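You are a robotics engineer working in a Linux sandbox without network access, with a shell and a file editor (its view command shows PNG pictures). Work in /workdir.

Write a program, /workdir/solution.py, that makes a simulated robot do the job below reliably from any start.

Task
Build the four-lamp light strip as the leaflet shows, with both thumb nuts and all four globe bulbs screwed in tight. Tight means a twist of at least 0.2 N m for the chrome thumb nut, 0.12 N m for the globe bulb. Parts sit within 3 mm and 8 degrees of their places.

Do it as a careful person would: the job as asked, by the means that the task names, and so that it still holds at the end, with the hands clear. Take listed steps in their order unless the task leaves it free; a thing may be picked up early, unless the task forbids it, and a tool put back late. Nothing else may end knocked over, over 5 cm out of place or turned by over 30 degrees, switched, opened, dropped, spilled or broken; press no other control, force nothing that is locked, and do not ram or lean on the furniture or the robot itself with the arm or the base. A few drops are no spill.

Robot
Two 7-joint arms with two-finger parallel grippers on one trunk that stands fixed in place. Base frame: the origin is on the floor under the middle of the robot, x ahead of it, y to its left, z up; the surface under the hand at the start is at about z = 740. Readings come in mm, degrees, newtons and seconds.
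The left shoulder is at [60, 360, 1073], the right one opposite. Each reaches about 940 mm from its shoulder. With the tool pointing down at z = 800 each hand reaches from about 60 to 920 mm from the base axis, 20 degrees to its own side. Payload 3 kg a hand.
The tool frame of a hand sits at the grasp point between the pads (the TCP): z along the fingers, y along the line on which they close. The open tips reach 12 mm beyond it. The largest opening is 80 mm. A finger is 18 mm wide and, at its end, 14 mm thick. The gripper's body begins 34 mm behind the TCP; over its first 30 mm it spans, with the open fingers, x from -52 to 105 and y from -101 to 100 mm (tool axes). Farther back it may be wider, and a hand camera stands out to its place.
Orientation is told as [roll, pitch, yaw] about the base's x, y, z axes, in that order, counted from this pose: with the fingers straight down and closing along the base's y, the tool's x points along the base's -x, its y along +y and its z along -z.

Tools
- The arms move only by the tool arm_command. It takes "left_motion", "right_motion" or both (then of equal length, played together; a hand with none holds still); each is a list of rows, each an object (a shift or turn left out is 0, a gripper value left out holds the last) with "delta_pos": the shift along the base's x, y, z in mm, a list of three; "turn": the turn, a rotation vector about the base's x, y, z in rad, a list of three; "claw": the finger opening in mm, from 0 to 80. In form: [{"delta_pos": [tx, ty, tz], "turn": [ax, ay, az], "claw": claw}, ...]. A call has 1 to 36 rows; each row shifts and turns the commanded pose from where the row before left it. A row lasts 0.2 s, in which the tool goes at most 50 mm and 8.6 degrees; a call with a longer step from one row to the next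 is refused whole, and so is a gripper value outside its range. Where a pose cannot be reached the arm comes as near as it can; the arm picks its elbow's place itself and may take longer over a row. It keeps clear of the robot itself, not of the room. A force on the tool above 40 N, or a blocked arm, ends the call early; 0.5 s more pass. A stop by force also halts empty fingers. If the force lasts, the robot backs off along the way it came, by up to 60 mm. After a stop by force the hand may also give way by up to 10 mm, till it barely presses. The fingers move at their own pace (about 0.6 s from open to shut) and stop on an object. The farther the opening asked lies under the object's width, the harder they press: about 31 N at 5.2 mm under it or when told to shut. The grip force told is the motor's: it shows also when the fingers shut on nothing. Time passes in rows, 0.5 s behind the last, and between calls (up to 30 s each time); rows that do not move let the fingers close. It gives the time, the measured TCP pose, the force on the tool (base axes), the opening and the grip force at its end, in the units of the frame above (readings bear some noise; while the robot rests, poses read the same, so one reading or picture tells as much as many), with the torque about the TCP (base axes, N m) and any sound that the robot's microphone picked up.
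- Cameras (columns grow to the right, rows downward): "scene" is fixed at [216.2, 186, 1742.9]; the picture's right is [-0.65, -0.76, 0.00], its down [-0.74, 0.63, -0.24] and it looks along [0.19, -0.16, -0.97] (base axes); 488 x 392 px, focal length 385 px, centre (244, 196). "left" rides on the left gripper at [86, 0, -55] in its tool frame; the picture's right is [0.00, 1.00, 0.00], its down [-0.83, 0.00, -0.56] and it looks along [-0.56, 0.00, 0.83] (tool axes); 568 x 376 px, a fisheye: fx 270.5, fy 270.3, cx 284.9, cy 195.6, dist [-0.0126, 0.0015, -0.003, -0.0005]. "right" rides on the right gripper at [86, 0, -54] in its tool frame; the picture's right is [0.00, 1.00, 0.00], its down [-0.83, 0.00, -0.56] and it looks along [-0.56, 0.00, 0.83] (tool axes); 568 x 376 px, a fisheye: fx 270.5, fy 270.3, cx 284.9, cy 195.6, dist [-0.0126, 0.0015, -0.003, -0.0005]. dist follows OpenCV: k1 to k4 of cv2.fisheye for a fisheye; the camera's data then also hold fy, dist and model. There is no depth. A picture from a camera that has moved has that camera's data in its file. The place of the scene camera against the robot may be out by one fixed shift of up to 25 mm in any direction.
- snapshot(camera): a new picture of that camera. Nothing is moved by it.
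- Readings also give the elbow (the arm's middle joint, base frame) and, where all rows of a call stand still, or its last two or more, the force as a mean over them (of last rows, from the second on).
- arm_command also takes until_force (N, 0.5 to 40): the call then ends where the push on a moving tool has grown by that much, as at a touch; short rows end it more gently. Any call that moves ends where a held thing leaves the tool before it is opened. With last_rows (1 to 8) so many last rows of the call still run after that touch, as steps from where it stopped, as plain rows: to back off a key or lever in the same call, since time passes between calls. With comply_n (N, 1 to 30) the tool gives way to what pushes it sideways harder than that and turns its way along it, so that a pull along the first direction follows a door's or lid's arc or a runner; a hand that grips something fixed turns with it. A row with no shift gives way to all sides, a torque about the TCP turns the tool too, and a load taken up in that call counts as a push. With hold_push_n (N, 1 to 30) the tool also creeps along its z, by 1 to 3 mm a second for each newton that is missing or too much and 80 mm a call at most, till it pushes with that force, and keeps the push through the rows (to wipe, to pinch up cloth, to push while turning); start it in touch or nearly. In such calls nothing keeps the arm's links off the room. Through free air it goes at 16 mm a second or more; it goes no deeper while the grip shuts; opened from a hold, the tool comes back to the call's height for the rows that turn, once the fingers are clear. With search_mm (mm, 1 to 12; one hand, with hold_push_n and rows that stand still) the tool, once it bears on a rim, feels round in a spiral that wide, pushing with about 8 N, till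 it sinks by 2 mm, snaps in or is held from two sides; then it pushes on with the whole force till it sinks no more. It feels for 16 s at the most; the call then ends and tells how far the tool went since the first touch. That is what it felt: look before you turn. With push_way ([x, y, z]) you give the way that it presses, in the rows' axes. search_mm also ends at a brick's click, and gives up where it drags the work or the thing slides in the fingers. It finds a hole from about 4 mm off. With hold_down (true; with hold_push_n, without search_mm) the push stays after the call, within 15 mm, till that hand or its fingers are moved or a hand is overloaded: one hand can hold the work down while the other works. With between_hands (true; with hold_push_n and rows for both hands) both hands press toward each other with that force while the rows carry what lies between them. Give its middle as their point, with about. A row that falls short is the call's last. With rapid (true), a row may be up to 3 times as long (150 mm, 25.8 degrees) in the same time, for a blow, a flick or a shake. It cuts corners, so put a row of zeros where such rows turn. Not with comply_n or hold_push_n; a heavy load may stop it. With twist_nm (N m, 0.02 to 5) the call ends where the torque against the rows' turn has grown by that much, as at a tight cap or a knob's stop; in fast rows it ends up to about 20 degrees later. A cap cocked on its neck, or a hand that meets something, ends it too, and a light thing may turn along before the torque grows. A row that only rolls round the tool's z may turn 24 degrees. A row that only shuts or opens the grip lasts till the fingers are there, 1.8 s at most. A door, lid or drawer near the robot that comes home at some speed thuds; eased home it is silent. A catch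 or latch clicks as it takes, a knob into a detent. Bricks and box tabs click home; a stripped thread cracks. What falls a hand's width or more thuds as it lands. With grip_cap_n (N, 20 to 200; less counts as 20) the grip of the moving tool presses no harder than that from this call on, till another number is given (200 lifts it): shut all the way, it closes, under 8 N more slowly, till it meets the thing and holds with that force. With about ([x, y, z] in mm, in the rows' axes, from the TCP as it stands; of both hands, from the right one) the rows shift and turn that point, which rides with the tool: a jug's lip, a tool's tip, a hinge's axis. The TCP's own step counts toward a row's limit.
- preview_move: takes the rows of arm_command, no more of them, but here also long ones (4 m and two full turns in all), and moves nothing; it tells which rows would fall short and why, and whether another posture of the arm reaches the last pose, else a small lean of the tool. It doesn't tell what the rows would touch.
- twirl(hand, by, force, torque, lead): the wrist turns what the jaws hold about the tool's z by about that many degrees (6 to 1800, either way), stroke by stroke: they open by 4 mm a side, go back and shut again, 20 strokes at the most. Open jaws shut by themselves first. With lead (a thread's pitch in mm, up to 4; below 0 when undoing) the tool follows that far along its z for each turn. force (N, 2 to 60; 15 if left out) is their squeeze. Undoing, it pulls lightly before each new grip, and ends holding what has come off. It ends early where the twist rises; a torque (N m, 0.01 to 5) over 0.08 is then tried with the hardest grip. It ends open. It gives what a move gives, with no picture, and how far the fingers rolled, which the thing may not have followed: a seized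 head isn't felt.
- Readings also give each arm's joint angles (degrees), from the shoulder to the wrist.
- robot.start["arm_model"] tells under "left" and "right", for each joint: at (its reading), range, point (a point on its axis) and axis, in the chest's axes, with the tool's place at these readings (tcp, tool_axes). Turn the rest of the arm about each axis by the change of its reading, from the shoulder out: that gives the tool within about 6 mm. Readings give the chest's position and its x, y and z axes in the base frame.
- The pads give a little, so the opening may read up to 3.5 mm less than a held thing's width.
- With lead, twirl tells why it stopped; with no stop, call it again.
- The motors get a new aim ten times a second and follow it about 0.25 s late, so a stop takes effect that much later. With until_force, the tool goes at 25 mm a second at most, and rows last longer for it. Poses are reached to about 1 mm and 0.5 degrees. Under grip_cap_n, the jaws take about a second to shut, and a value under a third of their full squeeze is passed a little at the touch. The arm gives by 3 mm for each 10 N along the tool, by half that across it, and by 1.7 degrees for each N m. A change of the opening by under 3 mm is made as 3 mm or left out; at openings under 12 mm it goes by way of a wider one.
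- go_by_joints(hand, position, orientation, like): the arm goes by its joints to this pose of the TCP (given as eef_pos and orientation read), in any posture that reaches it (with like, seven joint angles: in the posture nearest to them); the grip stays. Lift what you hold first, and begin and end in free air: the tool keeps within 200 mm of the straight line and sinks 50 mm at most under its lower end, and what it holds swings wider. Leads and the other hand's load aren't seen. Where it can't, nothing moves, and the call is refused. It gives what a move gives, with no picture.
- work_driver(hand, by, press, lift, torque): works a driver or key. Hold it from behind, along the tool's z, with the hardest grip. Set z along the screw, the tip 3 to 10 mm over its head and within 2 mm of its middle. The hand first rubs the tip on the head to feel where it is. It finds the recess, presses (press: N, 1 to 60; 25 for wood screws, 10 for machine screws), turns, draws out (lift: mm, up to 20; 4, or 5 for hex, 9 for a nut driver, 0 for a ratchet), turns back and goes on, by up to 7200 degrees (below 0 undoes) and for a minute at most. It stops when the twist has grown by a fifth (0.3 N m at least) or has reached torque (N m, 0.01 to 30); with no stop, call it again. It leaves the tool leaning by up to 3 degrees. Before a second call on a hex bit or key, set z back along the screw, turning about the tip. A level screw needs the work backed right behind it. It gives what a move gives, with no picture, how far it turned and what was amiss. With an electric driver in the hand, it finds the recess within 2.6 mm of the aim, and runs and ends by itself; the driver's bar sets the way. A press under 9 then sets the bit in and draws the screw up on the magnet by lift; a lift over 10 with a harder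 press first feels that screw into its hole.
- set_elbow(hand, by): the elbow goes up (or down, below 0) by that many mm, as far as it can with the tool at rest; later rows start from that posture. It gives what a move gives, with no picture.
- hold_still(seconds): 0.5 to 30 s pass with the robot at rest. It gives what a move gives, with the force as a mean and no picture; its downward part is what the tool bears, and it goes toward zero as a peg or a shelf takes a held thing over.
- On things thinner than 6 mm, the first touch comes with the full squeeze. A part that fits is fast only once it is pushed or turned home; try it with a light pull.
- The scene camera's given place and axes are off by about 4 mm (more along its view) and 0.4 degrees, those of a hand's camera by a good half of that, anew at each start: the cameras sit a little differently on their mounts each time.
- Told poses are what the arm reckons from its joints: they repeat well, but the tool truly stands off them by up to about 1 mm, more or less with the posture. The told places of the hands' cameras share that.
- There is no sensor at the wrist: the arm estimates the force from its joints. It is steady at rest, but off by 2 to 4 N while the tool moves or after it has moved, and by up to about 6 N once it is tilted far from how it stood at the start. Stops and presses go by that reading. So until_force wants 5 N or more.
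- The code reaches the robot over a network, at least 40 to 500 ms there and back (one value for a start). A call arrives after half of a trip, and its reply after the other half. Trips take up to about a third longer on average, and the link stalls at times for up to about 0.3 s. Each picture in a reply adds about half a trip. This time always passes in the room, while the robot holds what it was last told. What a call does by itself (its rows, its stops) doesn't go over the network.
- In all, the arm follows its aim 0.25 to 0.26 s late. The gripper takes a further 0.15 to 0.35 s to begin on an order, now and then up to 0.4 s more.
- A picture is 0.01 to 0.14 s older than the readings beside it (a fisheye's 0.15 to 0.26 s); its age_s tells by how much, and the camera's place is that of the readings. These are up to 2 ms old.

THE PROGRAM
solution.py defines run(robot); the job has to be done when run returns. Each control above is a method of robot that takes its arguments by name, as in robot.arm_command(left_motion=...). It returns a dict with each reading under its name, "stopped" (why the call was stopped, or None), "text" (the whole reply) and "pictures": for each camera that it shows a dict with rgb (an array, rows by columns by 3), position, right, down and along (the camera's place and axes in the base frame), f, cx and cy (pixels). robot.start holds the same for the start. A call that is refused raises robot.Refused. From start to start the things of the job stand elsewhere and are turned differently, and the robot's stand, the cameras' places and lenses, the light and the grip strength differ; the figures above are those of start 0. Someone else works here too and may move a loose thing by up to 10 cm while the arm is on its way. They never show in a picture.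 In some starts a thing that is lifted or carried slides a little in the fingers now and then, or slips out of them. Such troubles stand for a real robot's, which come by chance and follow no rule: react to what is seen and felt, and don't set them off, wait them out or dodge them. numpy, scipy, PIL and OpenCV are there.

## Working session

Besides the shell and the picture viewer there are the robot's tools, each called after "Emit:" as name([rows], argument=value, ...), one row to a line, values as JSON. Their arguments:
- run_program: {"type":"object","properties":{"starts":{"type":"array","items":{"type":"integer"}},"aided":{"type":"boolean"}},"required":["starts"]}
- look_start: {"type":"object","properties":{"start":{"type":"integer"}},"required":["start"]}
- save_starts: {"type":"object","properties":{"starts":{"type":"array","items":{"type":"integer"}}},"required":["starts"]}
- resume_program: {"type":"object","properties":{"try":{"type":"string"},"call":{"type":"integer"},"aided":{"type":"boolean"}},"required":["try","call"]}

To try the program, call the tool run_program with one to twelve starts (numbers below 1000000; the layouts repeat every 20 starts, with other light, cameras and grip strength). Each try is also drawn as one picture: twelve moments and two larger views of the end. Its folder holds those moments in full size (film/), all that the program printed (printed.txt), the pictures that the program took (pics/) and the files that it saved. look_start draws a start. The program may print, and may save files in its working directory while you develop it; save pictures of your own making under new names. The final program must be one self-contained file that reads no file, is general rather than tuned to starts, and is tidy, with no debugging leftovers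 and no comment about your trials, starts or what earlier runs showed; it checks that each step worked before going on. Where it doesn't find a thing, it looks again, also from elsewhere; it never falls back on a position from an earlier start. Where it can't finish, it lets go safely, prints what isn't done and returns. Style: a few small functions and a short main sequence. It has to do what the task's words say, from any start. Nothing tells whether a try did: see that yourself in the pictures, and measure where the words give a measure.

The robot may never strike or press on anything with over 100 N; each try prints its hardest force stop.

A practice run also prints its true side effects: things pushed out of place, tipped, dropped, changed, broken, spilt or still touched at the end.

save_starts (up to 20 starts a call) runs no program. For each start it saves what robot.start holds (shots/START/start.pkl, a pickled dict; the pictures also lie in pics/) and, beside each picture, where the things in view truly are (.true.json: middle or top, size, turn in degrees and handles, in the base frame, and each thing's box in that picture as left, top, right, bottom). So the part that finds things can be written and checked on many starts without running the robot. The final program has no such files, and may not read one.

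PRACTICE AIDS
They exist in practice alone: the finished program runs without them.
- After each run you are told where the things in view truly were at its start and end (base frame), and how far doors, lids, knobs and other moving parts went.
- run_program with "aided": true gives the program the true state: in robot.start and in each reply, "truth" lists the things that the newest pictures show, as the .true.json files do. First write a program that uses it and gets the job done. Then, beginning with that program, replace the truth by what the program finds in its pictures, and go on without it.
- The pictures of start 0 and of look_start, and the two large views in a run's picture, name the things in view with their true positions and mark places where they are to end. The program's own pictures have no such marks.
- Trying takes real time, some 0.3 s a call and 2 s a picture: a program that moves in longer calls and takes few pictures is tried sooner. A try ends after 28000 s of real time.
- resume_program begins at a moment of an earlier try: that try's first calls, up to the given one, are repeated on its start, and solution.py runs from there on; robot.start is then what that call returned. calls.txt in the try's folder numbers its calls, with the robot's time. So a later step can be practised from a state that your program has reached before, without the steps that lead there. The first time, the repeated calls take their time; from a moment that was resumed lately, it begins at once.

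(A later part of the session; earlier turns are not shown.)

Emit:
run_program(starts=[0,1], aided=true)

```text
start 0: the program crashed; ended at 3 s after 1 calls; force stops 0; side effects: none; picture: runs/012_start0/film.png
truly, at the start (base frame, mm): porcelain lampholder middle [333.0, 220.0, 775.0], turned -90.0 degrees; brass lamp sleeve middle [397.0, 222.0, 764.0], turned -90.0 degrees; porcelain lampholder middle [333.0, 155.0, 775.0], turned -90.0 degrees; brass lamp sleeve middle [397.0, 155.0, 764.0], turned -90.0 degrees; porcelain lampholder middle [333.0, -55.0, 775.0], turned -90.0 degrees; brass lamp sleeve middle [397.0, -55.0, 764.0], turned -90.0 degrees; porcelain lampholder middle [333.0, -120.0, 775.0], turned -90.0 degrees; brass lamp sleeve middle [397.0, -122.0, 764.0], turned -90.0 degrees; black spacer middle [333.0, 85.0, 762.0], turned -90.0 degrees; black spacer middle [333.0, 15.0, 762.0], turned -90.0 degrees; chrome lamp cover middle [573.0, 50.0, 762.0], turned -90.0 degrees; chrome thumb nut middle [397.0, 85.0, 761.0], turned -90.0 degrees; chrome thumb nut middle [397.0, 15.0, 761.0], turned -90.0 degrees; globe bulb middle [335.0, 295.0, 789.0], turned -90.0 degrees; globe bulb middle [419.0, 295.0, 789.0], turned -90.0 degrees; globe bulb middle [335.0, -195.0, 789.0], turned -90.0 degrees
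truly, at the end (base frame, mm): porcelain lampholder middle [333.0, 220.0, 775.0], turned -90.0 degrees; brass lamp sleeve middle [397.0, 222.0, 764.0], turned -90.0 degrees; porcelain lampholder middle [333.0, 155.0, 775.0], turned -90.0 degrees; brass lamp sleeve middle [397.0, 155.0, 764.0], turned -90.0 degrees; porcelain lampholder middle [333.0, -55.0, 775.0], turned -90.0 degrees; brass lamp sleeve middle [397.0, -55.0, 764.0], turned -90.0 degrees; porcelain lampholder middle [333.0, -120.0, 775.0], turned -90.0 degrees; brass lamp sleeve middle [397.0, -122.0, 764.0], turned -90.0 degrees; black spacer middle [333.0, 85.0, 762.0], turned -90.0 degrees; black spacer middle [333.0, 15.0, 762.0], turned -90.0 degrees; chrome lamp cover middle [573.0, 50.0, 762.0], turned -90.0 degrees; chrome thumb nut middle [397.0, 85.0, 761.0], turned -90.0 degrees; chrome thumb nut middle [397.0, 15.0, 761.0], turned -90.0 degrees; globe bulb middle [335.0, 295.0, 789.0], turned -90.0 degrees; globe bulb middle [419.0, 295.0, 789.0], turned -90.0 degrees; globe bulb middle [335.0, -195.0, 789.0], turned -90.0 degrees
Traceback (most recent call last):
  File "solution.py", line 888, in run
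    survey(bench)
    ~~~~~~^^^^^^^
  File "solution.py", line 925, in g
    t0 = time.time(); r = f(*a, **k); after(r, time.time() - t0, *a, **k); return r
                          ~^^^^^^^^^
  File "solution.py", line 569, in survey
    views[:] = [bench.look_from([x, y, TABLE_Z + z], 0, pitch) for x, y, z, pitch in viewpoints]
                ~~~~~~~~~~~~~~~^^^^^^^^^^^^^^^^^^^^^^^^^^^^^^^
  File "solution.py", line 555, in look_from
    self.travel(pos, np.array([yaw, pitch, 0.0]), claw)
    ~~~~~~~~~~~^^^^^^^^^^^^^^^^^^^^^^^^^^^^^^^^^^^^^^^^
  File "solution.py", line 539, in travel
    while any(self.clearance([*p[:2], z], a, opening, self.others(self.held), True) < 11 for p, a in path):
          ~~~^^^^^^^^^^^^^^^^^^^^^^^^^^^^^^^^^^^^^^^^^^^^^^^^^^^^^^^^^^^^^^^^^^^^^^^^^^^^^^^^^^^^^^^^^^^^^
  File "solution.py", line 539, in <genexpr>
    while any(self.clearance([*p[:2], z], a, opening, self.others(self.held), True) < 11 for p, a in path):
              ~~~~~~~~~~~~~~^^^^^^^^^^^^^^^^^^^^^^^^^^^^^^^^^^^^^^^^^^^^^^^^^^^^^^^
  File "solution.py", line 524, in clearance
    points = np.vstack([thing.world(thing.kind.skin) for thing in things])
ValueError: need at least one array to concatenate

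start 1: the program crashed; ended at 3 s after 1 calls; force stops 0; side effects: none; picture: runs/012_start1/film.png
truly, at the start (base frame, mm): porcelain lampholder middle [333.0, 220.0, 775.0], turned -90.0 degrees; brass lamp sleeve middle [397.0, 222.0, 764.0], turned -90.0 degrees; porcelain lampholder middle [333.0, 155.0, 775.0], turned -90.0 degrees; brass lamp sleeve middle [397.0, 155.0, 764.0], turned -90.0 degrees; porcelain lampholder middle [333.0, -55.0, 775.0], turned -90.0 degrees; brass lamp sleeve middle [397.0, -55.0, 764.0], turned -90.0 degrees; porcelain lampholder middle [333.0, -120.0, 775.0], turned -90.0 degrees; brass lamp sleeve middle [397.0, -122.0, 764.0], turned -90.0 degrees; black spacer middle [333.0, 85.0, 762.0], turned -90.0 degrees; black spacer middle [333.0, 15.0, 762.0], turned -90.0 degrees; chrome lamp cover middle [573.0, 50.0, 762.0], turned -90.0 degrees; chrome thumb nut middle [397.0, 85.0, 761.0], turned -90.0 degrees; chrome thumb nut middle [397.0, 15.0, 761.0], turned -90.0 degrees; globe bulb middle [335.0, 295.0, 789.0], turned -90.0 degrees; globe bulb middle [419.0, 295.0, 789.0], turned -90.0 degrees; globe bulb middle [335.0, -195.0, 789.0], turned -90.0 degrees
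truly, at the end (base frame, mm): porcelain lampholder middle [333.0, 220.0, 775.0], turned -90.0 degrees; brass lamp sleeve middle [397.0, 222.0, 764.0], turned -90.0 degrees; porcelain lampholder middle [333.0, 155.0, 775.0], turned -90.0 degrees; brass lamp sleeve middle [397.0, 155.0, 764.0], turned -90.0 degrees; porcelain lampholder middle [333.0, -55.0, 775.0], turned -90.0 degrees; brass lamp sleeve middle [397.0, -55.0, 764.0], turned -90.0 degrees; porcelain lampholder middle [333.0, -120.0, 775.0], turned -90.0 degrees; brass lamp sleeve middle [397.0, -122.0, 764.0], turned -90.0 degrees; black spacer middle [333.0, 85.0, 762.0], turned -90.0 degrees; black spacer middle [333.0, 15.0, 762.0], turned -90.0 degrees; chrome lamp cover middle [573.0, 50.0, 762.0], turned -90.0 degrees; chrome thumb nut middle [397.0, 85.0, 761.0], turned -90.0 degrees; chrome thumb nut middle [397.0, 15.0, 761.0], turned -90.0 degrees; globe bulb middle [335.0, 295.0, 789.0], turned -90.0 degrees; globe bulb middle [419.0, 295.0, 789.0], turned -90.0 degrees; globe bulb middle [335.0, -195.0, 789.0], turned -90.0 degrees
Traceback (most recent call last):
  File "solution.py", line 888, in run
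    survey(bench)
    ~~~~~~^^^^^^^
  File "solution.py", line 925, in g
    t0 = time.time(); r = f(*a, **k); after(r, time.time() - t0, *a, **k); return r
                          ~^^^^^^^^^
  File "solution.py", line 569, in survey
    views[:] = [bench.look_from([x, y, TABLE_Z + z], 0, pitch) for x, y, z, pitch in viewpoints]
                ~~~~~~~~~~~~~~~^^^^^^^^^^^^^^^^^^^^^^^^^^^^^^^
  File "solution.py", line 555, in look_from
    self.travel(pos, np.array([yaw, pitch, 0.0]), claw)
    ~~~~~~~~~~~^^^^^^^^^^^^^^^^^^^^^^^^^^^^^^^^^^^^^^^^
  File "solution.py", line 539, in travel
    while any(self.clearance([*p[:2], z], a, opening, self.others(self.held), True) < 11 for p, a in path):
          ~~~^^^^^^^^^^^^^^^^^^^^^^^^^^^^^^^^^^^^^^^^^^^^^^^^^^^^^^^^^^^^^^^^^^^^^^^^^^^^^^^^^^^^^^^^^^^^^
  File "solution.py", line 539, in <genexpr>
    while any(self.clearance([*p[:2], z], a, opening, self.others(self.held), True) < 11 for p, a in path):
              ~~~~~~~~~~~~~~^^^^^^^^^^^^^^^^^^^^^^^^^^^^^^^^^^^^^^^^^^^^^^^^^^^^^^^
  File "solution.py", line 524, in clearance
    points = np.vstack([thing.world(thing.kind.skin) for thing in things])
ValueError: need at least one array to concatenate
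```

```bash
cd /workdir && cat mk.sh && wc -l src/*.py && cat src/a.py
```

```text
#!/bin/bash
# mk.sh [extra files]: development build;  mk.sh final: the program alone
cd /workdir
if [ "$1" = final ]; then cat src/a.py src/b.py src/c.py src/d.py > solution.py; else cat src/a.py src/b.py src/c.py src/d.py src/z.py "$@" > solution.py; fi
python3 -m py_compile solution.py && wc -l solution.py
  210 src/a.py
  197 src/b.py
  151 src/c.py
  336 src/d.py
   49 src/z.py
  943 total
"""Builds the four-lamp light strip with the left arm and its hand camera.

Every part is a few simple solids whose outlines are matched to the edges in the pictures. That finds the
parts, calibrates the camera, and measures how a part sits in the fingers. Units: mm, degrees, base frame.
"""
from collections import namedtuple
from itertools import product

import cv2
import numpy as np
from scipy.linalg import block_diag
from scipy.spatial.transform import Rotation

UP = np.array([0.0, 0.0, 1.0])
LEVEL = np.eye(3)
DOWN = np.diag([-1.0, 1.0, -1.0])  # the tool's axes at no roll, pitch or yaw
TABLE_Z = 740.0
BOARD_THICKNESS = 12.0
POCKETS = (-52.5, 52.5, -157.5, 157.5)  # along the strip, from its middle
STUDS = (-105.0, 105.0)


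class Failure(Exception):
    """A step that can't be finished."""


# ---------------------------------------------------------------- shapes

Solid = namedtuple("Solid", "centre half round")  # round: how many of its axes are round
ANGLES = np.linspace(0, 2 * np.pi, 49)
CIRCLE = np.c_[np.cos(ANGLES), np.sin(ANGLES), 0 * ANGLES]
SQUARE = np.array([[1, 1, 0], [-1, 1, 0], [-1, -1, 0], [1, -1, 0], [1, 1, 0.0]])


def box(half_x, half_y, low, high, x=0.0, y=0.0):
    return Solid(np.array([x, y, (low + high) / 2]), np.array([half_x, half_y, (high - low) / 2]), 0)


def tube(radius, low, high, x=0.0):
    return box(radius, radius, low, high, x)._replace(round=2)


def ball(radius, low, high):
    return box(radius, radius, low, high)._replace(round=3)


def ring(radius, z, x=0.0):
    return CIRCLE * radius + [x, 0, z]


def turned(yaw, pitch=0.0, roll=0.0):
    return Rotation.from_euler("xyz", [roll, pitch, yaw], degrees=True).as_matrix()


def wrap(angle, period=360.0):
    return (angle + period / 2) % period - period / 2


def skin(solid, spacing=5.0):
    """Points all over the surface of a solid."""
    grid = np.array(list(product(*[np.linspace(-1, 1, 2 + int(2 * h / spacing)) for h in solid.half])))
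    grid = grid[np.abs(grid).max(1) == 1]
    part = grid[:, :solid.round]
    part *= (np.abs(part).max(1, initial=0) / (np.linalg.norm(part, axis=1) + 1e-9))[:, None]
    return grid * solid.half + solid.centre


def gap(solid, points):
    """How far points are from a solid (below zero inside it)."""
    k, offset = solid.round, np.abs(points - solid.centre)
    out = offset[:, k:] - solid.half[k:]
    if k:
        out = np.c_[out, (np.linalg.norm(offset[:, :k] / solid.half[:k], axis=1) - 1) * solid.half[:k].min()]
    return np.linalg.norm(np.maximum(out, 0), axis=1) + np.minimum(out.max(1), 0)


def hides(solid, points, eye, grown):
    """Which points a solid hides from the eye."""
    k, half = solid.round, solid.half + grown
    start, way = (points - solid.centre) / half, (eye - points) / half + 1e-12
    a, b = (-1 - start[:, k:]) / way[:, k:], (1 - start[:, k:]) / way[:, k:]
    enter, leave = np.minimum(a, b).max(1, initial=0), np.maximum(a, b).min(1, initial=1)
    if k:
        start, way = start[:, :k], way[:, :k]
        a, b = (way * way).sum(1), (start * way).sum(1)
        root = np.sqrt(np.maximum(b * b - a * ((start * start).sum(1) - 1), 0))
        enter, leave = np.maximum(enter, (-b - root) / a), np.minimum(leave, (root - b) / a)
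    return enter < leave


def contours(solid, eye):
    """The lines that a solid can show to the eye."""
    eye = (eye - solid.centre) / solid.half
    if solid.round == 3:
        far = max(np.linalg.norm(eye), 1.01)
        facing = turned(*np.degrees([np.arctan2(eye[1], eye[0]), np.arccos(eye[2] / far)]))
        lines = [ring(np.sqrt(1 - far ** -2), 1 / far) @ facing.T]
    else:
        rim, corners = SQUARE, SQUARE[:4]
        if solid.round:
            graze = np.arctan2(eye[1], eye[0]) + np.array([1, -1]) * np.arccos(1 / max(np.hypot(*eye[:2]), 1))
            rim, corners = CIRCLE, np.c_[np.cos(graze), np.sin(graze), 0 * graze]
        lines = [rim + UP, rim - UP] + [np.array([c - UP, c + UP]) for c in corners]
    return [line * solid.half + solid.centre for line in lines]


def beads(lines, spacing):
    """Evenly spaced points along lines, and the lines' directions there."""
    starts, ways = np.vstack([line[:-1] for line in lines]), np.vstack([np.diff(line, axis=0) for line in lines])
    lengths = np.linalg.norm(ways, axis=1)
    ends = np.cumsum(lengths)
    along = np.arange(spacing / 2, ends[-1], spacing)
    i = np.searchsorted(ends, along)
    ways = ways[i] / lengths[i, None]
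    return starts[i] + ways * (along - ends[i] + lengths[i])[:, None], ways


class Kind:
    """A shape standing on its foot, and how it is gripped.

    period: the turn after which it looks the same (0 if round); grip: height of the grasp point; width: size
    between the pads; lean: how far from upright it may be let go and still come to stand.
    """

    def __init__(self, name, solids, marks=(), tint="pale", period=0, grip=0, width=0, lean=0):
        self.name, self.solids, self.marks, self.tint = name, solids, list(marks), tint
        self.period, self.grip, self.width, self.lean = period, grip, width, lean
        self.skin = np.vstack([skin(solid) for solid in solids])
        self.height = self.skin[:, 2].max()
        self.radius = np.hypot(*self.skin[:, :2].T).max()
        self.core = 0.8 * self.skin[::len(self.skin) // 12] + 0.2 * self.skin.mean(0)


HOLDER = Kind("lampholder", [box(12.85, 12.85, 0, 9.3), tube(11.27, 9.3, 45.2)], [ring(7.57, 45.1)],
              period=90, grip=36, width=23, lean=22)
SPACER = Kind("spacer", [tube(7.9, 0, 19.85)], [ring(3.4, 19.85), ring(3.4, 0)], "dark", grip=18, width=16, lean=29)
NUT = Kind("thumb nut", [tube(12, 0, 13.2), ball(10.3, 7, 18.5)], [ring(3.4, 0)], grip=15, width=25, lean=35)
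SLEEVE = Kind("sleeve", [tube(17, 0, 23.3)], [ring(12.33, 23.3), ring(12.33, 0)], "brass", grip=20, width=34, lean=35)
BULB = Kind("bulb", [ball(25.1, 24.8, 75), tube(6.6, 2, 26)], grip=50, width=50)
COVER = Kind("cover", [box(210, 29.1, 0, 20.9)],
             [ring(12.5, 20.9, x) for x in POCKETS] + [ring(3.7, 20.9, x) for x in STUDS],
             period=180, grip=16, width=58)
WALLS = [wall for x in POCKETS for side in (15.1, -15.1)
         for wall in (box(1.3, 16.4, 3.4, 11, x + side), box(16.4, 1.3, 3.4, 11, x, side))]
PAN = Kind("back pan", [box(205, 24.8, 0, 3.4), *WALLS] + [tube(2.85, 3.4, 39.8, x) for x in STUDS], period=180)
SOCKET = Kind("socket", [tube(11.27, 44.9, 45.2)], HOLDER.marks)
RACK = Kind("bulb rack", [tube(20, 0, 20)])
KIT = {PAN: 1, COVER: 1, BULB: 4, SLEEVE: 4, HOLDER: 4, SPACER: 2, NUT: 2}

# The leaflet's steps. foot: the part's final height over the board; entry: the height that it must clear;
# guide: what shows where its seat is; thread: how deep it is screwed in, the pitch, and the twist in N m.
Thread = namedtuple("Thread", "depth lead torque")
Step = namedtuple("Step", "kind places foot entry guide thread")
STEPS = [Step(HOLDER, POCKETS, 4, 11, PAN, None),
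         Step(SPACER, STUDS, 4, 40, PAN, None),
         Step(COVER, (0.0,), 6, 50, PAN, None),
         Step(NUT, STUDS, 27, 40, COVER, Thread(6, 1.0, 0.35)),
         Step(SLEEVE, POCKETS, 27, 50, HOLDER, None),
         Step(BULB, POCKETS, 31, 50, SOCKET, Thread(8, 2.8, 0.22))]


def hand_solids(opening):
    """The gripper in its tool frame: body and fingers, then the camera's stalk and the box behind."""
    y = opening / 2
    fingers = [solid for side in (1, -1) for solid in (
        box(9, 8, -9, 12, 0, side * (y + 7.5)), box(10, 11, -21, -9, 0, side * (y + 15)),
        box(11, 13, -34, -21, 0, side * (y + 21)))]
    return [box(23, 101, -150, -34), *fingers, box(53, 21, -100, -34, 53), box(26, 45, -150, -52, -26)]


class Thing:
    """A shape at a place: pos is the middle of its foot, the columns of axes are its own axes."""

    def __init__(self, kind, pos, axes=LEVEL):
        self.kind, self.pos, self.axes = kind, np.array(pos, float), axes

    def world(self, points):
        return np.asarray(points) @ self.axes.T + self.pos

    def local(self, points):
        return (points - self.pos) @ self.axes

    def carrying(self, other):
        """Where another thing is, if its place is told in this one's frame."""
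        return Thing(other.kind, self.world(other.pos), self.axes @ other.axes)

    def seeing(self, other):
        """Another thing's place in this one's frame."""
        return Thing(other.kind, self.local(other.pos), self.axes.T @ other.axes)

    def shift(self, twist):
        self.pos, self.axes = self.pos + twist[:3], Rotation.from_rotvec(twist[3:]).as_matrix() @ self.axes

    @property
    def yaw(self):
        return np.degrees(np.arctan2(self.axes[1, 0], self.axes[0, 0]))

    @property
    def tilt(self):
        return np.degrees(np.arccos(np.clip(self.axes[2, 2], -1, 1)))

    @property
    def fallen(self):
        return bool(self.tilt > 25)

    @property
    def grasp_point(self):
        return self.world(self.kind.grip * UP)
```

```bash
cd /workdir && cat src/b.py src/c.py
```

```text
# ---------------------------------------------------------------- seeing

class View:
    """One picture of the hand camera. mount is the camera's true place against its told one."""

    def __init__(self, picture, tool, opening, mount):
        self.picture, self.tool, self.opening, self.mount = picture, tool, opening, mount
        axes = np.array([picture["right"], picture["down"], picture["along"]]).T
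        self.told = Thing(None, picture["position"], Rotation.from_matrix(axes).as_matrix())
        self.rgb = cv2.GaussianBlur(picture["rgb"].astype(np.float32), (0, 0), 0.7)
        slope = cv2.Sobel(self.rgb, -1, 1, 0, scale=1 / 8) + 1j * cv2.Sobel(self.rgb, -1, 0, 1, scale=1 / 8)
        doubled = (slope * slope).sum(2)
        self.edges = (doubled / (np.abs(doubled) + 15 ** 2)).astype(np.complex64)
        red, blue = self.rgb[..., 0] + 8, self.rgb[..., 2] + 8
        warm = (red - blue) / (red + blue)
        self.tints = {"pale": np.clip((0.21 - warm) / 0.1, 0, 1), "brass": np.clip((warm - 0.26) / 0.08, 0, 1),
                      "dark": np.clip((150 - self.rgb.max(2)) / 50, 0, 1)}

    @property
    def eye(self):
        return self.told.world(self.mount.pos)

    def project(self, points):
        lens = self.picture
        seen = (points - self.eye) @ (self.told.axes @ self.mount.axes)
        aside = np.hypot(seen[..., 0], seen[..., 1]) + 1e-9
        angle = np.arctan2(aside, seen[..., 2])
        scale = angle * np.polyval([*lens["dist"][::-1], 1], np.minimum(angle * angle, 2)) / aside
        return seen[..., :2] * scale[..., None] * [lens["f"], lens["fy"]] + [lens["cx"], lens["cy"]]

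    def sample(self, image, points):
        pixels = np.rint(self.project(points)).astype(int)
        return image[pixels[..., 1].clip(0, image.shape[0] - 1), pixels[..., 0].clip(0, image.shape[1] - 1)]

    def outline(self, thing, others=(), spacing=2.0):
        """The visible points on a thing's edges: places, pixels, normals, and their share of all that face us."""
        kind, eye, lens = thing.kind, thing.local(self.eye), self.picture
        points, ways = beads([line for solid in kind.solids for line in contours(solid, eye)] + kind.marks, spacing)
        facing = ~np.any([hides(solid, points, eye, -0.15) for solid in kind.solids], 0)
        points, ways = thing.world(points[facing]), ways[facing] @ thing.axes.T
        pixels = self.project(points)
        seen = (pixels > 5).all(1) & (pixels < np.array(self.rgb.shape[1::-1]) - 6).all(1)
        seen &= np.hypot(*(pixels - [lens["cx"], lens["cy"]]).T) < 1.02 * lens["f"]
        screens = [(other, other.kind.solids) for other in others if other is not thing]
        for screen, solids in screens + [(self.tool, hand_solids(self.opening)[:-2])]:
            local, eye = screen.local(points), screen.local(self.eye)
            for solid in solids:
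                seen &= ~hides(solid, local, eye, 0.3)
        points, pixels = points[seen], pixels[seen]
        normals = (self.project(points + 0.1 * ways[seen]) - pixels) @ [1j, -1]
        return points, pixels, normals / (np.abs(normals) + 1e-12), seen.sum() / max(len(seen), 1)

    def nearest_edges(self, pixels, normals, reach):
        """How far along each normal the picture has an edge, and how sure that is."""
        steps = np.arange(-3 * reach - 1, 3 * reach + 1.1, 0.5)
        probes = (pixels @ [1, 1j])[:, None] + normals[:, None] * steps
        colours = cv2.remap(self.rgb, np.float32(probes.real), np.float32(probes.imag), cv2.INTER_CUBIC,
                            borderMode=cv2.BORDER_REPLICATE)
        change = np.linalg.norm(colours[:, 2:] - colours[:, :-2], axis=2)
        before, here, after = change[:, :-2], change[:, 1:-1], change[:, 2:]
        peak = (here > before) & (here >= after)
        offsets = steps[2:-2] + peak * 0.25 * (before - after) / np.minimum(before - 2 * here + after, -1e-6)
        trust = peak * here ** 2 / (here ** 2 + 15 ** 2) * np.exp(-0.5 * (offsets / reach) ** 2)
        best = np.arange(len(pixels)), trust.argmax(1)
        return offsets[best], trust[best]

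    def equations(self, thing, others, reach):
        """Normal equations for the small shift and turn of a thing that would lay its outline on the edges."""
        points, pixels, normals, _ = self.outline(thing, others)
        if not len(points):
            return np.zeros((6, 6)), np.zeros(6)
        offsets, trust = self.nearest_edges(pixels, normals, reach)
        rates = (((self.project(points[:, None] + 0.01 * LEVEL) - pixels[:, None]) @ [100, 100j])
                 * normals.conj()[:, None]).real
        rates = np.c_[rates, np.cross(points - thing.pos, rates)]
        weighted = 0.1 * trust * rates.T  # neighbouring points share their errors
        return weighted @ rates, weighted @ offsets

    def scan(self, kind, axes, spots, edges, others=()):
        """How well the picture matches a kind of thing at each of many spots."""
        tint = self.sample(self.tints[kind.tint], spots[:, None] + kind.core @ axes.T).mean(1)
        hopeful = np.flatnonzero(tint > 0.3)
        tiles = np.rint((spots[hopeful] - spots.mean(0)) / (50 + kind.radius)) @ [1, 1e2, 1e4]
        scores = np.zeros(len(spots))
        for tile in np.unique(tiles):
            some = hopeful[tiles == tile]
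            model = Thing(kind, spots[some].mean(0), axes)
            points, _, normals, share = self.outline(model, others, 2 + kind.radius / 12)
            if share > 0.1:
                found = self.sample(edges, points + (spots[some] - model.pos)[:, None])
                scores[some] = (found * normals.conj() ** 2).real.mean(1) * min(1, share / 0.5)
        return scores * np.minimum(1, tint / 0.5)

    def softened(self, blur, known=()):
        """The edges, blurred by so many pixels, without those that known things explain."""
        explained = np.zeros(self.edges.shape, np.uint8)
        for thing in known:
            columns, rows = np.rint(self.outline(thing, known, 0.7)[1]).astype(int).T
            explained[rows, columns] = 1
        edges = self.edges * (1 - cv2.dilate(explained, np.ones((5, 5))))
        return cv2.GaussianBlur(edges.real, (0, 0), blur) + 1j * cv2.GaussianBlur(edges.imag, (0, 0), blur)


def evidence(views, thing, others):
    """How well a thing's outline lies on edges (0 to 1), and the share of it that is in sight."""
    matches, shares = [[0.0]], []
    for view in views:
        points, _, normals, share = view.outline(thing, others)
        matches.append((view.sample(view.edges, points) * normals.conj() ** 2).real)
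        shares.append(share)
    return np.concatenate(matches).mean(), max(shares)


def refine(views, thing, others, play, frame=LEVEL, reaches=(2.5, 2, 1.5, 1, 1)):
    """Lays a thing's outline on the edges. play: how far it may shift (mm) and turn (degrees) in frame's axes."""
    frame = block_diag(frame, frame)
    stiffness = frame @ np.diag((np.r_[play[:3], np.radians(play[3:])] + 1e-6) ** -2.0) @ frame.T
    moved = np.zeros(6)
    for reach in reaches:
        terms = [view.equations(thing, others, reach) for view in views]
        step = np.linalg.solve(stiffness + sum(t[0] for t in terms), sum(t[1] for t in terms) - stiffness @ moved)
        thing.shift(step)
        moved += step


def lattice(middle, spans, spacing):
    ticks = [spacing * np.arange(-int(span / spacing), int(span / spacing) + 1) for span in spans]
    return np.stack(np.meshgrid(*ticks), -1).reshape(-1, 3) + middle


def snap(view, thing, others, spans, turns=(0,)):
    """Moves a thing to its best match within spans (mm) and turns (degrees about the upright)."""
    spots, edges = lattice(thing.pos, spans, 1.0), view.softened(1.2)
    others = [other for other in others if other is not thing]
    scores = np.array([view.scan(thing.kind, turned(turn) @ thing.axes, spots, edges, others) for turn in turns])
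    if scores.max() > 0.1:
        turn, spot = np.unravel_index(scores.argmax(), scores.shape)
        thing.pos, thing.axes = spots[spot], turned(turns[turn]) @ thing.axes


def postures(kind, fallen):
    """The ways in which a kind of thing may rest: its axes, and its foot's height over the ground."""
    yaws = np.arange(0, kind.period, min(15, 600 / kind.radius)) if kind.period else [0]
    found = [(turned(yaw), 0.0) for yaw in yaws]
    if fallen and kind is not COVER:
        pitch = 69 if kind is BULB else 90
        for yaw in range(0, 360, 15):
            axes = turned(yaw, pitch)
            found.append((axes, -(kind.skin @ axes[2]).min()))
    return found


def search(views, kind, known, middle, spans, grounds, count, fallen=False):
    """The best matches for a kind of thing in a region, as (score, thing), best first."""
    edges = [view.softened(1.5 + kind.radius / 150, known) for view in views]
    spots = np.vstack([lattice([*middle[:2], z], [*spans, 0], 2.5 + kind.radius / 80) for z in grounds])
    guesses = []
    for axes, height in postures(kind, fallen):
        places = spots + height * UP
        scores = np.mean([view.scan(kind, axes, places, e) for view, e in zip(views, edges)], 0)
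        for _ in range(count + 2):
            best = scores.argmax()
            guesses.append((scores[best], Thing(kind, places[best], axes)))
            scores[np.hypot(*(places - places[best])[:, :2].T) < 14] = -1
    guesses = sorted(guesses, key=lambda guess: -guess[0])[:4 * count + 6]
    matches = []
    for _, thing in guesses:
        lying = 15 * (thing.tilt > 45)
        refine(views, thing, known, [5, 5, 5, lying, lying, 15], reaches=(3, 2, 2, 1.5, 1.5, 1, 1, 1))
        matches.append((np.mean([evidence([view], thing, known)[0] for view in views]), thing))
    distinct = []
    for score, thing in sorted(matches, key=lambda match: -match[0]):
        if all(np.linalg.norm(thing.grasp_point - other.grasp_point) > 15 for _, other in distinct):
            distinct.append((score, thing))
    return distinct[:count]


def calibrate(views, things, mount, reaches):
    """Adjusts the camera's mount, the board's height and the places of the things on it to all the views."""
    size = 7 + 3 * len(things)
    for reach in reaches:
        normal, pull = 0.001 * np.eye(size), np.zeros(size)
        for view, (i, thing) in product(views, enumerate(things)):
            twist = np.zeros((6, size))  # how each unknown moves the thing as the camera sees it
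            twist[:, :6] = -block_diag(view.told.axes, view.told.axes)
            twist[:3, 3:6] = np.cross(thing.pos - view.eye, view.told.axes.T).T
            twist[2, 6] = twist[0, 7 + 3 * i] = twist[1, 8 + 3 * i] = 1
            twist[5, 9 + 3 * i] = thing.kind.period > 0
            weights, pulls = view.equations(thing, things, reach)
            normal += twist.T @ weights @ twist
            pull += twist.T @ pulls
        step = np.linalg.solve(normal, pull)
        mount.shift(step[:6])
        for thing, (x, y, turn) in zip(things, step[7:].reshape(-1, 3)):
            thing.shift(np.array([x, y, step[6], 0, 0, turn]))


# ---------------------------------------------------------------- the arm

class Slipped(Exception):
    """The held part has left the fingers."""


class Hand:
    """One hand. pos and angles (yaw, pitch, roll) are its commanded pose; the yaw is counted without wrapping."""

    def __init__(self, robot, side):
        self.robot, self.side, self.state = robot, side, robot.start
        self.pos, self.angles = self.read("eef_pos"), self.read("orientation")[::-1]

    def read(self, name):
        return np.array(self.state[f"{self.side}_{name}"], float)

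    @property
    def tool(self):
        return Thing(None, self.read("eef_pos"), turned(*self.read("orientation")[::-1]) @ DOWN)

    def send(self, rows, **guard):
        self.state = self.robot.arm_command(**{f"{self.side}_motion": rows}, **guard)
        return not self.state["stopped"]

    def rows(self, pos, angles, pace):
        count = int(max(1, np.ceil(np.linalg.norm(pos - self.pos) / pace),
                        np.ceil(np.linalg.norm(angles - self.angles) / 7)))
        axes = [turned(*a) for a in np.linspace(self.angles, angles, count + 1)]
        return [{"delta_pos": ((pos - self.pos) / count).tolist(),
                 "turn": Rotation.from_matrix(after @ before.T).as_rotvec().tolist()}
                for before, after in zip(axes, axes[1:])]

    def move(self, pos, angles=None, pace=30, claw=None, rest=0, **guard):
        """Goes straight to a pose at pace mm a row. Tells whether it got there without being stopped."""
        pos, angles = np.array(pos, float), self.angles if angles is None else np.array(angles, float)
        rows = self.rows(pos, angles, pace) + [{}] * rest
        if claw is not None:
            rows[0]["claw"] = float(claw)
        wrist = self.read("joint angles")[6]
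        if all(self.send(rows[i:i + 36], **guard) for i in range(0, len(rows), 36)):
            self.pos, self.angles = pos, angles
            return True
        if guard:
            self.pos[2] = self.read("eef_pos")[2]  # guarded moves go straight down
        else:
            self.angles = self.angles + [self.read("joint angles")[6] - wrist, 0, 0]
            self.trust_readings(1)
        return False

    def trust_readings(self, share):
        """Draws the commanded pose that we reckon with toward the measured one."""
        self.pos = self.pos + share * (self.read("eef_pos") - self.pos)
        self.angles = self.angles + share * wrap(self.read("orientation")[::-1] - self.angles)

    def grip(self, opening):
        self.send([{"claw": float(opening)}])

    def twirl(self, degrees, thread):
        """Screws on by up to so many degrees. Tells whether the twist was reached."""
        wrist = self.read("joint angles")[6]
        self.state = self.robot.twirl(hand=self.side, by=degrees, force=15, torque=thread.torque, lead=thread.lead)
        self.angles = self.angles + [self.read("joint angles")[6] - wrist, 0, 0]
        self.trust_readings(1)
        return "torque asked for" in self.state["text"]

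    def wrist_range(self):
        """The yaws that the wrist reaches from here."""
        turns = self.state.get(f"{self.side} joints allow a turn about the tool's z of", (280, -80))
        return self.angles[0] - max(turns), self.angles[0] - min(turns)


class Bench:
    """The working hand and all that is known of the things. grasp is the held part's place in the tool's frame."""

    def __init__(self, robot):
        self.robot, self.hand = robot, Hand(robot, "left")
        self.mount = Thing(None, np.zeros(3))
        self.things, self.loose, self.overviews = [], [], []
        self.pan = self.held = self.grasp = self.width = self.origin = None
        self.board_z = TABLE_Z + BOARD_THICKNESS

    def others(self, thing):
        return [other for other in self.things if other is not thing]

    def hold(self, part):
        """Notes a part as gripped, and where it came from."""
        self.held, self.grasp = part, self.hand.tool.seeing(part)
        self.grasp.pos[1] -= self.grasp.grasp_point[1]  # the jaws have centred it
        self.width = self.hand.read("opening")
        self.origin = np.r_[part.grasp_point[:2], part.world(part.kind.skin)[:, 2].min()], self.hand.angles

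    def move(self, *pose, **how):
        """Moves the hand, and the held part with it."""
        arrived = self.hand.move(*pose, **how)
        if self.held:
            carried = self.hand.tool.carrying(self.grasp)
            self.held.pos, self.held.axes = carried.pos, carried.axes
            if self.hand.read("opening") < self.width - 6 or "left the tool" in self.hand.state["text"]:
                self.held = None
                raise Slipped
        if not arrived and "until_force" not in how:
            raise Failure("the arm was stopped on its way")
        return arrived

    def lower(self, z, pace=4):
        """Goes down to a height, but no farther than to a touch."""
        return self.move([*self.hand.pos[:2], z], pace=pace, until_force=7)

    def look(self):
        """A picture; the hand has to be at rest."""
        picture = self.robot.snapshot(camera="left")["pictures"]["left"]
        return View(picture, self.hand.tool, float(self.hand.read("opening")), self.mount)

    def clearance(self, pos, angles, opening, things, with_held=False):
        """The room between things and the hand at a pose."""
        tool = Thing(None, pos, turned(*angles) @ DOWN)
        points = np.vstack([thing.world(thing.kind.skin) for thing in things])
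        points = points[np.linalg.norm(points - pos, axis=1) < 260]
        gaps = [gap(solid, tool.local(points)) for solid in hand_solids(opening)]
        if with_held and self.held:
            local = tool.carrying(self.grasp).local(points)
            gaps += [gap(solid, local) - 4 for solid in self.held.kind.solids]
        return np.concatenate(gaps).min(initial=100)

    def travel(self, pos, angles, claw=None):
        """Goes up, across and down to a pose, no higher than the things on the way call for, and comes to rest."""
        hand, pos = self.hand, np.array(pos, float)
        opening = max(claw or 0, hand.read("opening"))
        count = 2 + int(np.linalg.norm(pos - hand.pos) / 15 + np.linalg.norm(angles - hand.angles) / 10)
        path = list(zip(np.linspace(hand.pos, pos, count), np.linspace(hand.angles, angles, count)))
        z = max(hand.pos[2], pos[2])
        while any(self.clearance([*p[:2], z], a, opening, self.others(self.held), True) < 11 for p, a in path):
            z += 4
        if z > hand.pos[2] + 1:
            self.move([*hand.pos[:2], z], pace=10 if self.held else 30)
        pace = 20 if self.held else 40
        if z > pos[2] + 1:
            self.move([*pos[:2], z], angles, pace, claw)
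            self.move(pos, pace=pace / 2, rest=3)
        else:
            self.move(pos, angles, pace, claw, rest=3)
        miss = np.linalg.norm(hand.read("eef_pos") - hand.pos)
        hand.trust_readings(1 if miss > 1.2 else 0.4)
        if miss > 10:
            raise Failure("the arm can't reach a place")

    def look_from(self, pos, yaw=0, pitch=0, claw=80):
        self.travel(pos, np.array([yaw, pitch, 0.0]), claw)
        return self.look()
```

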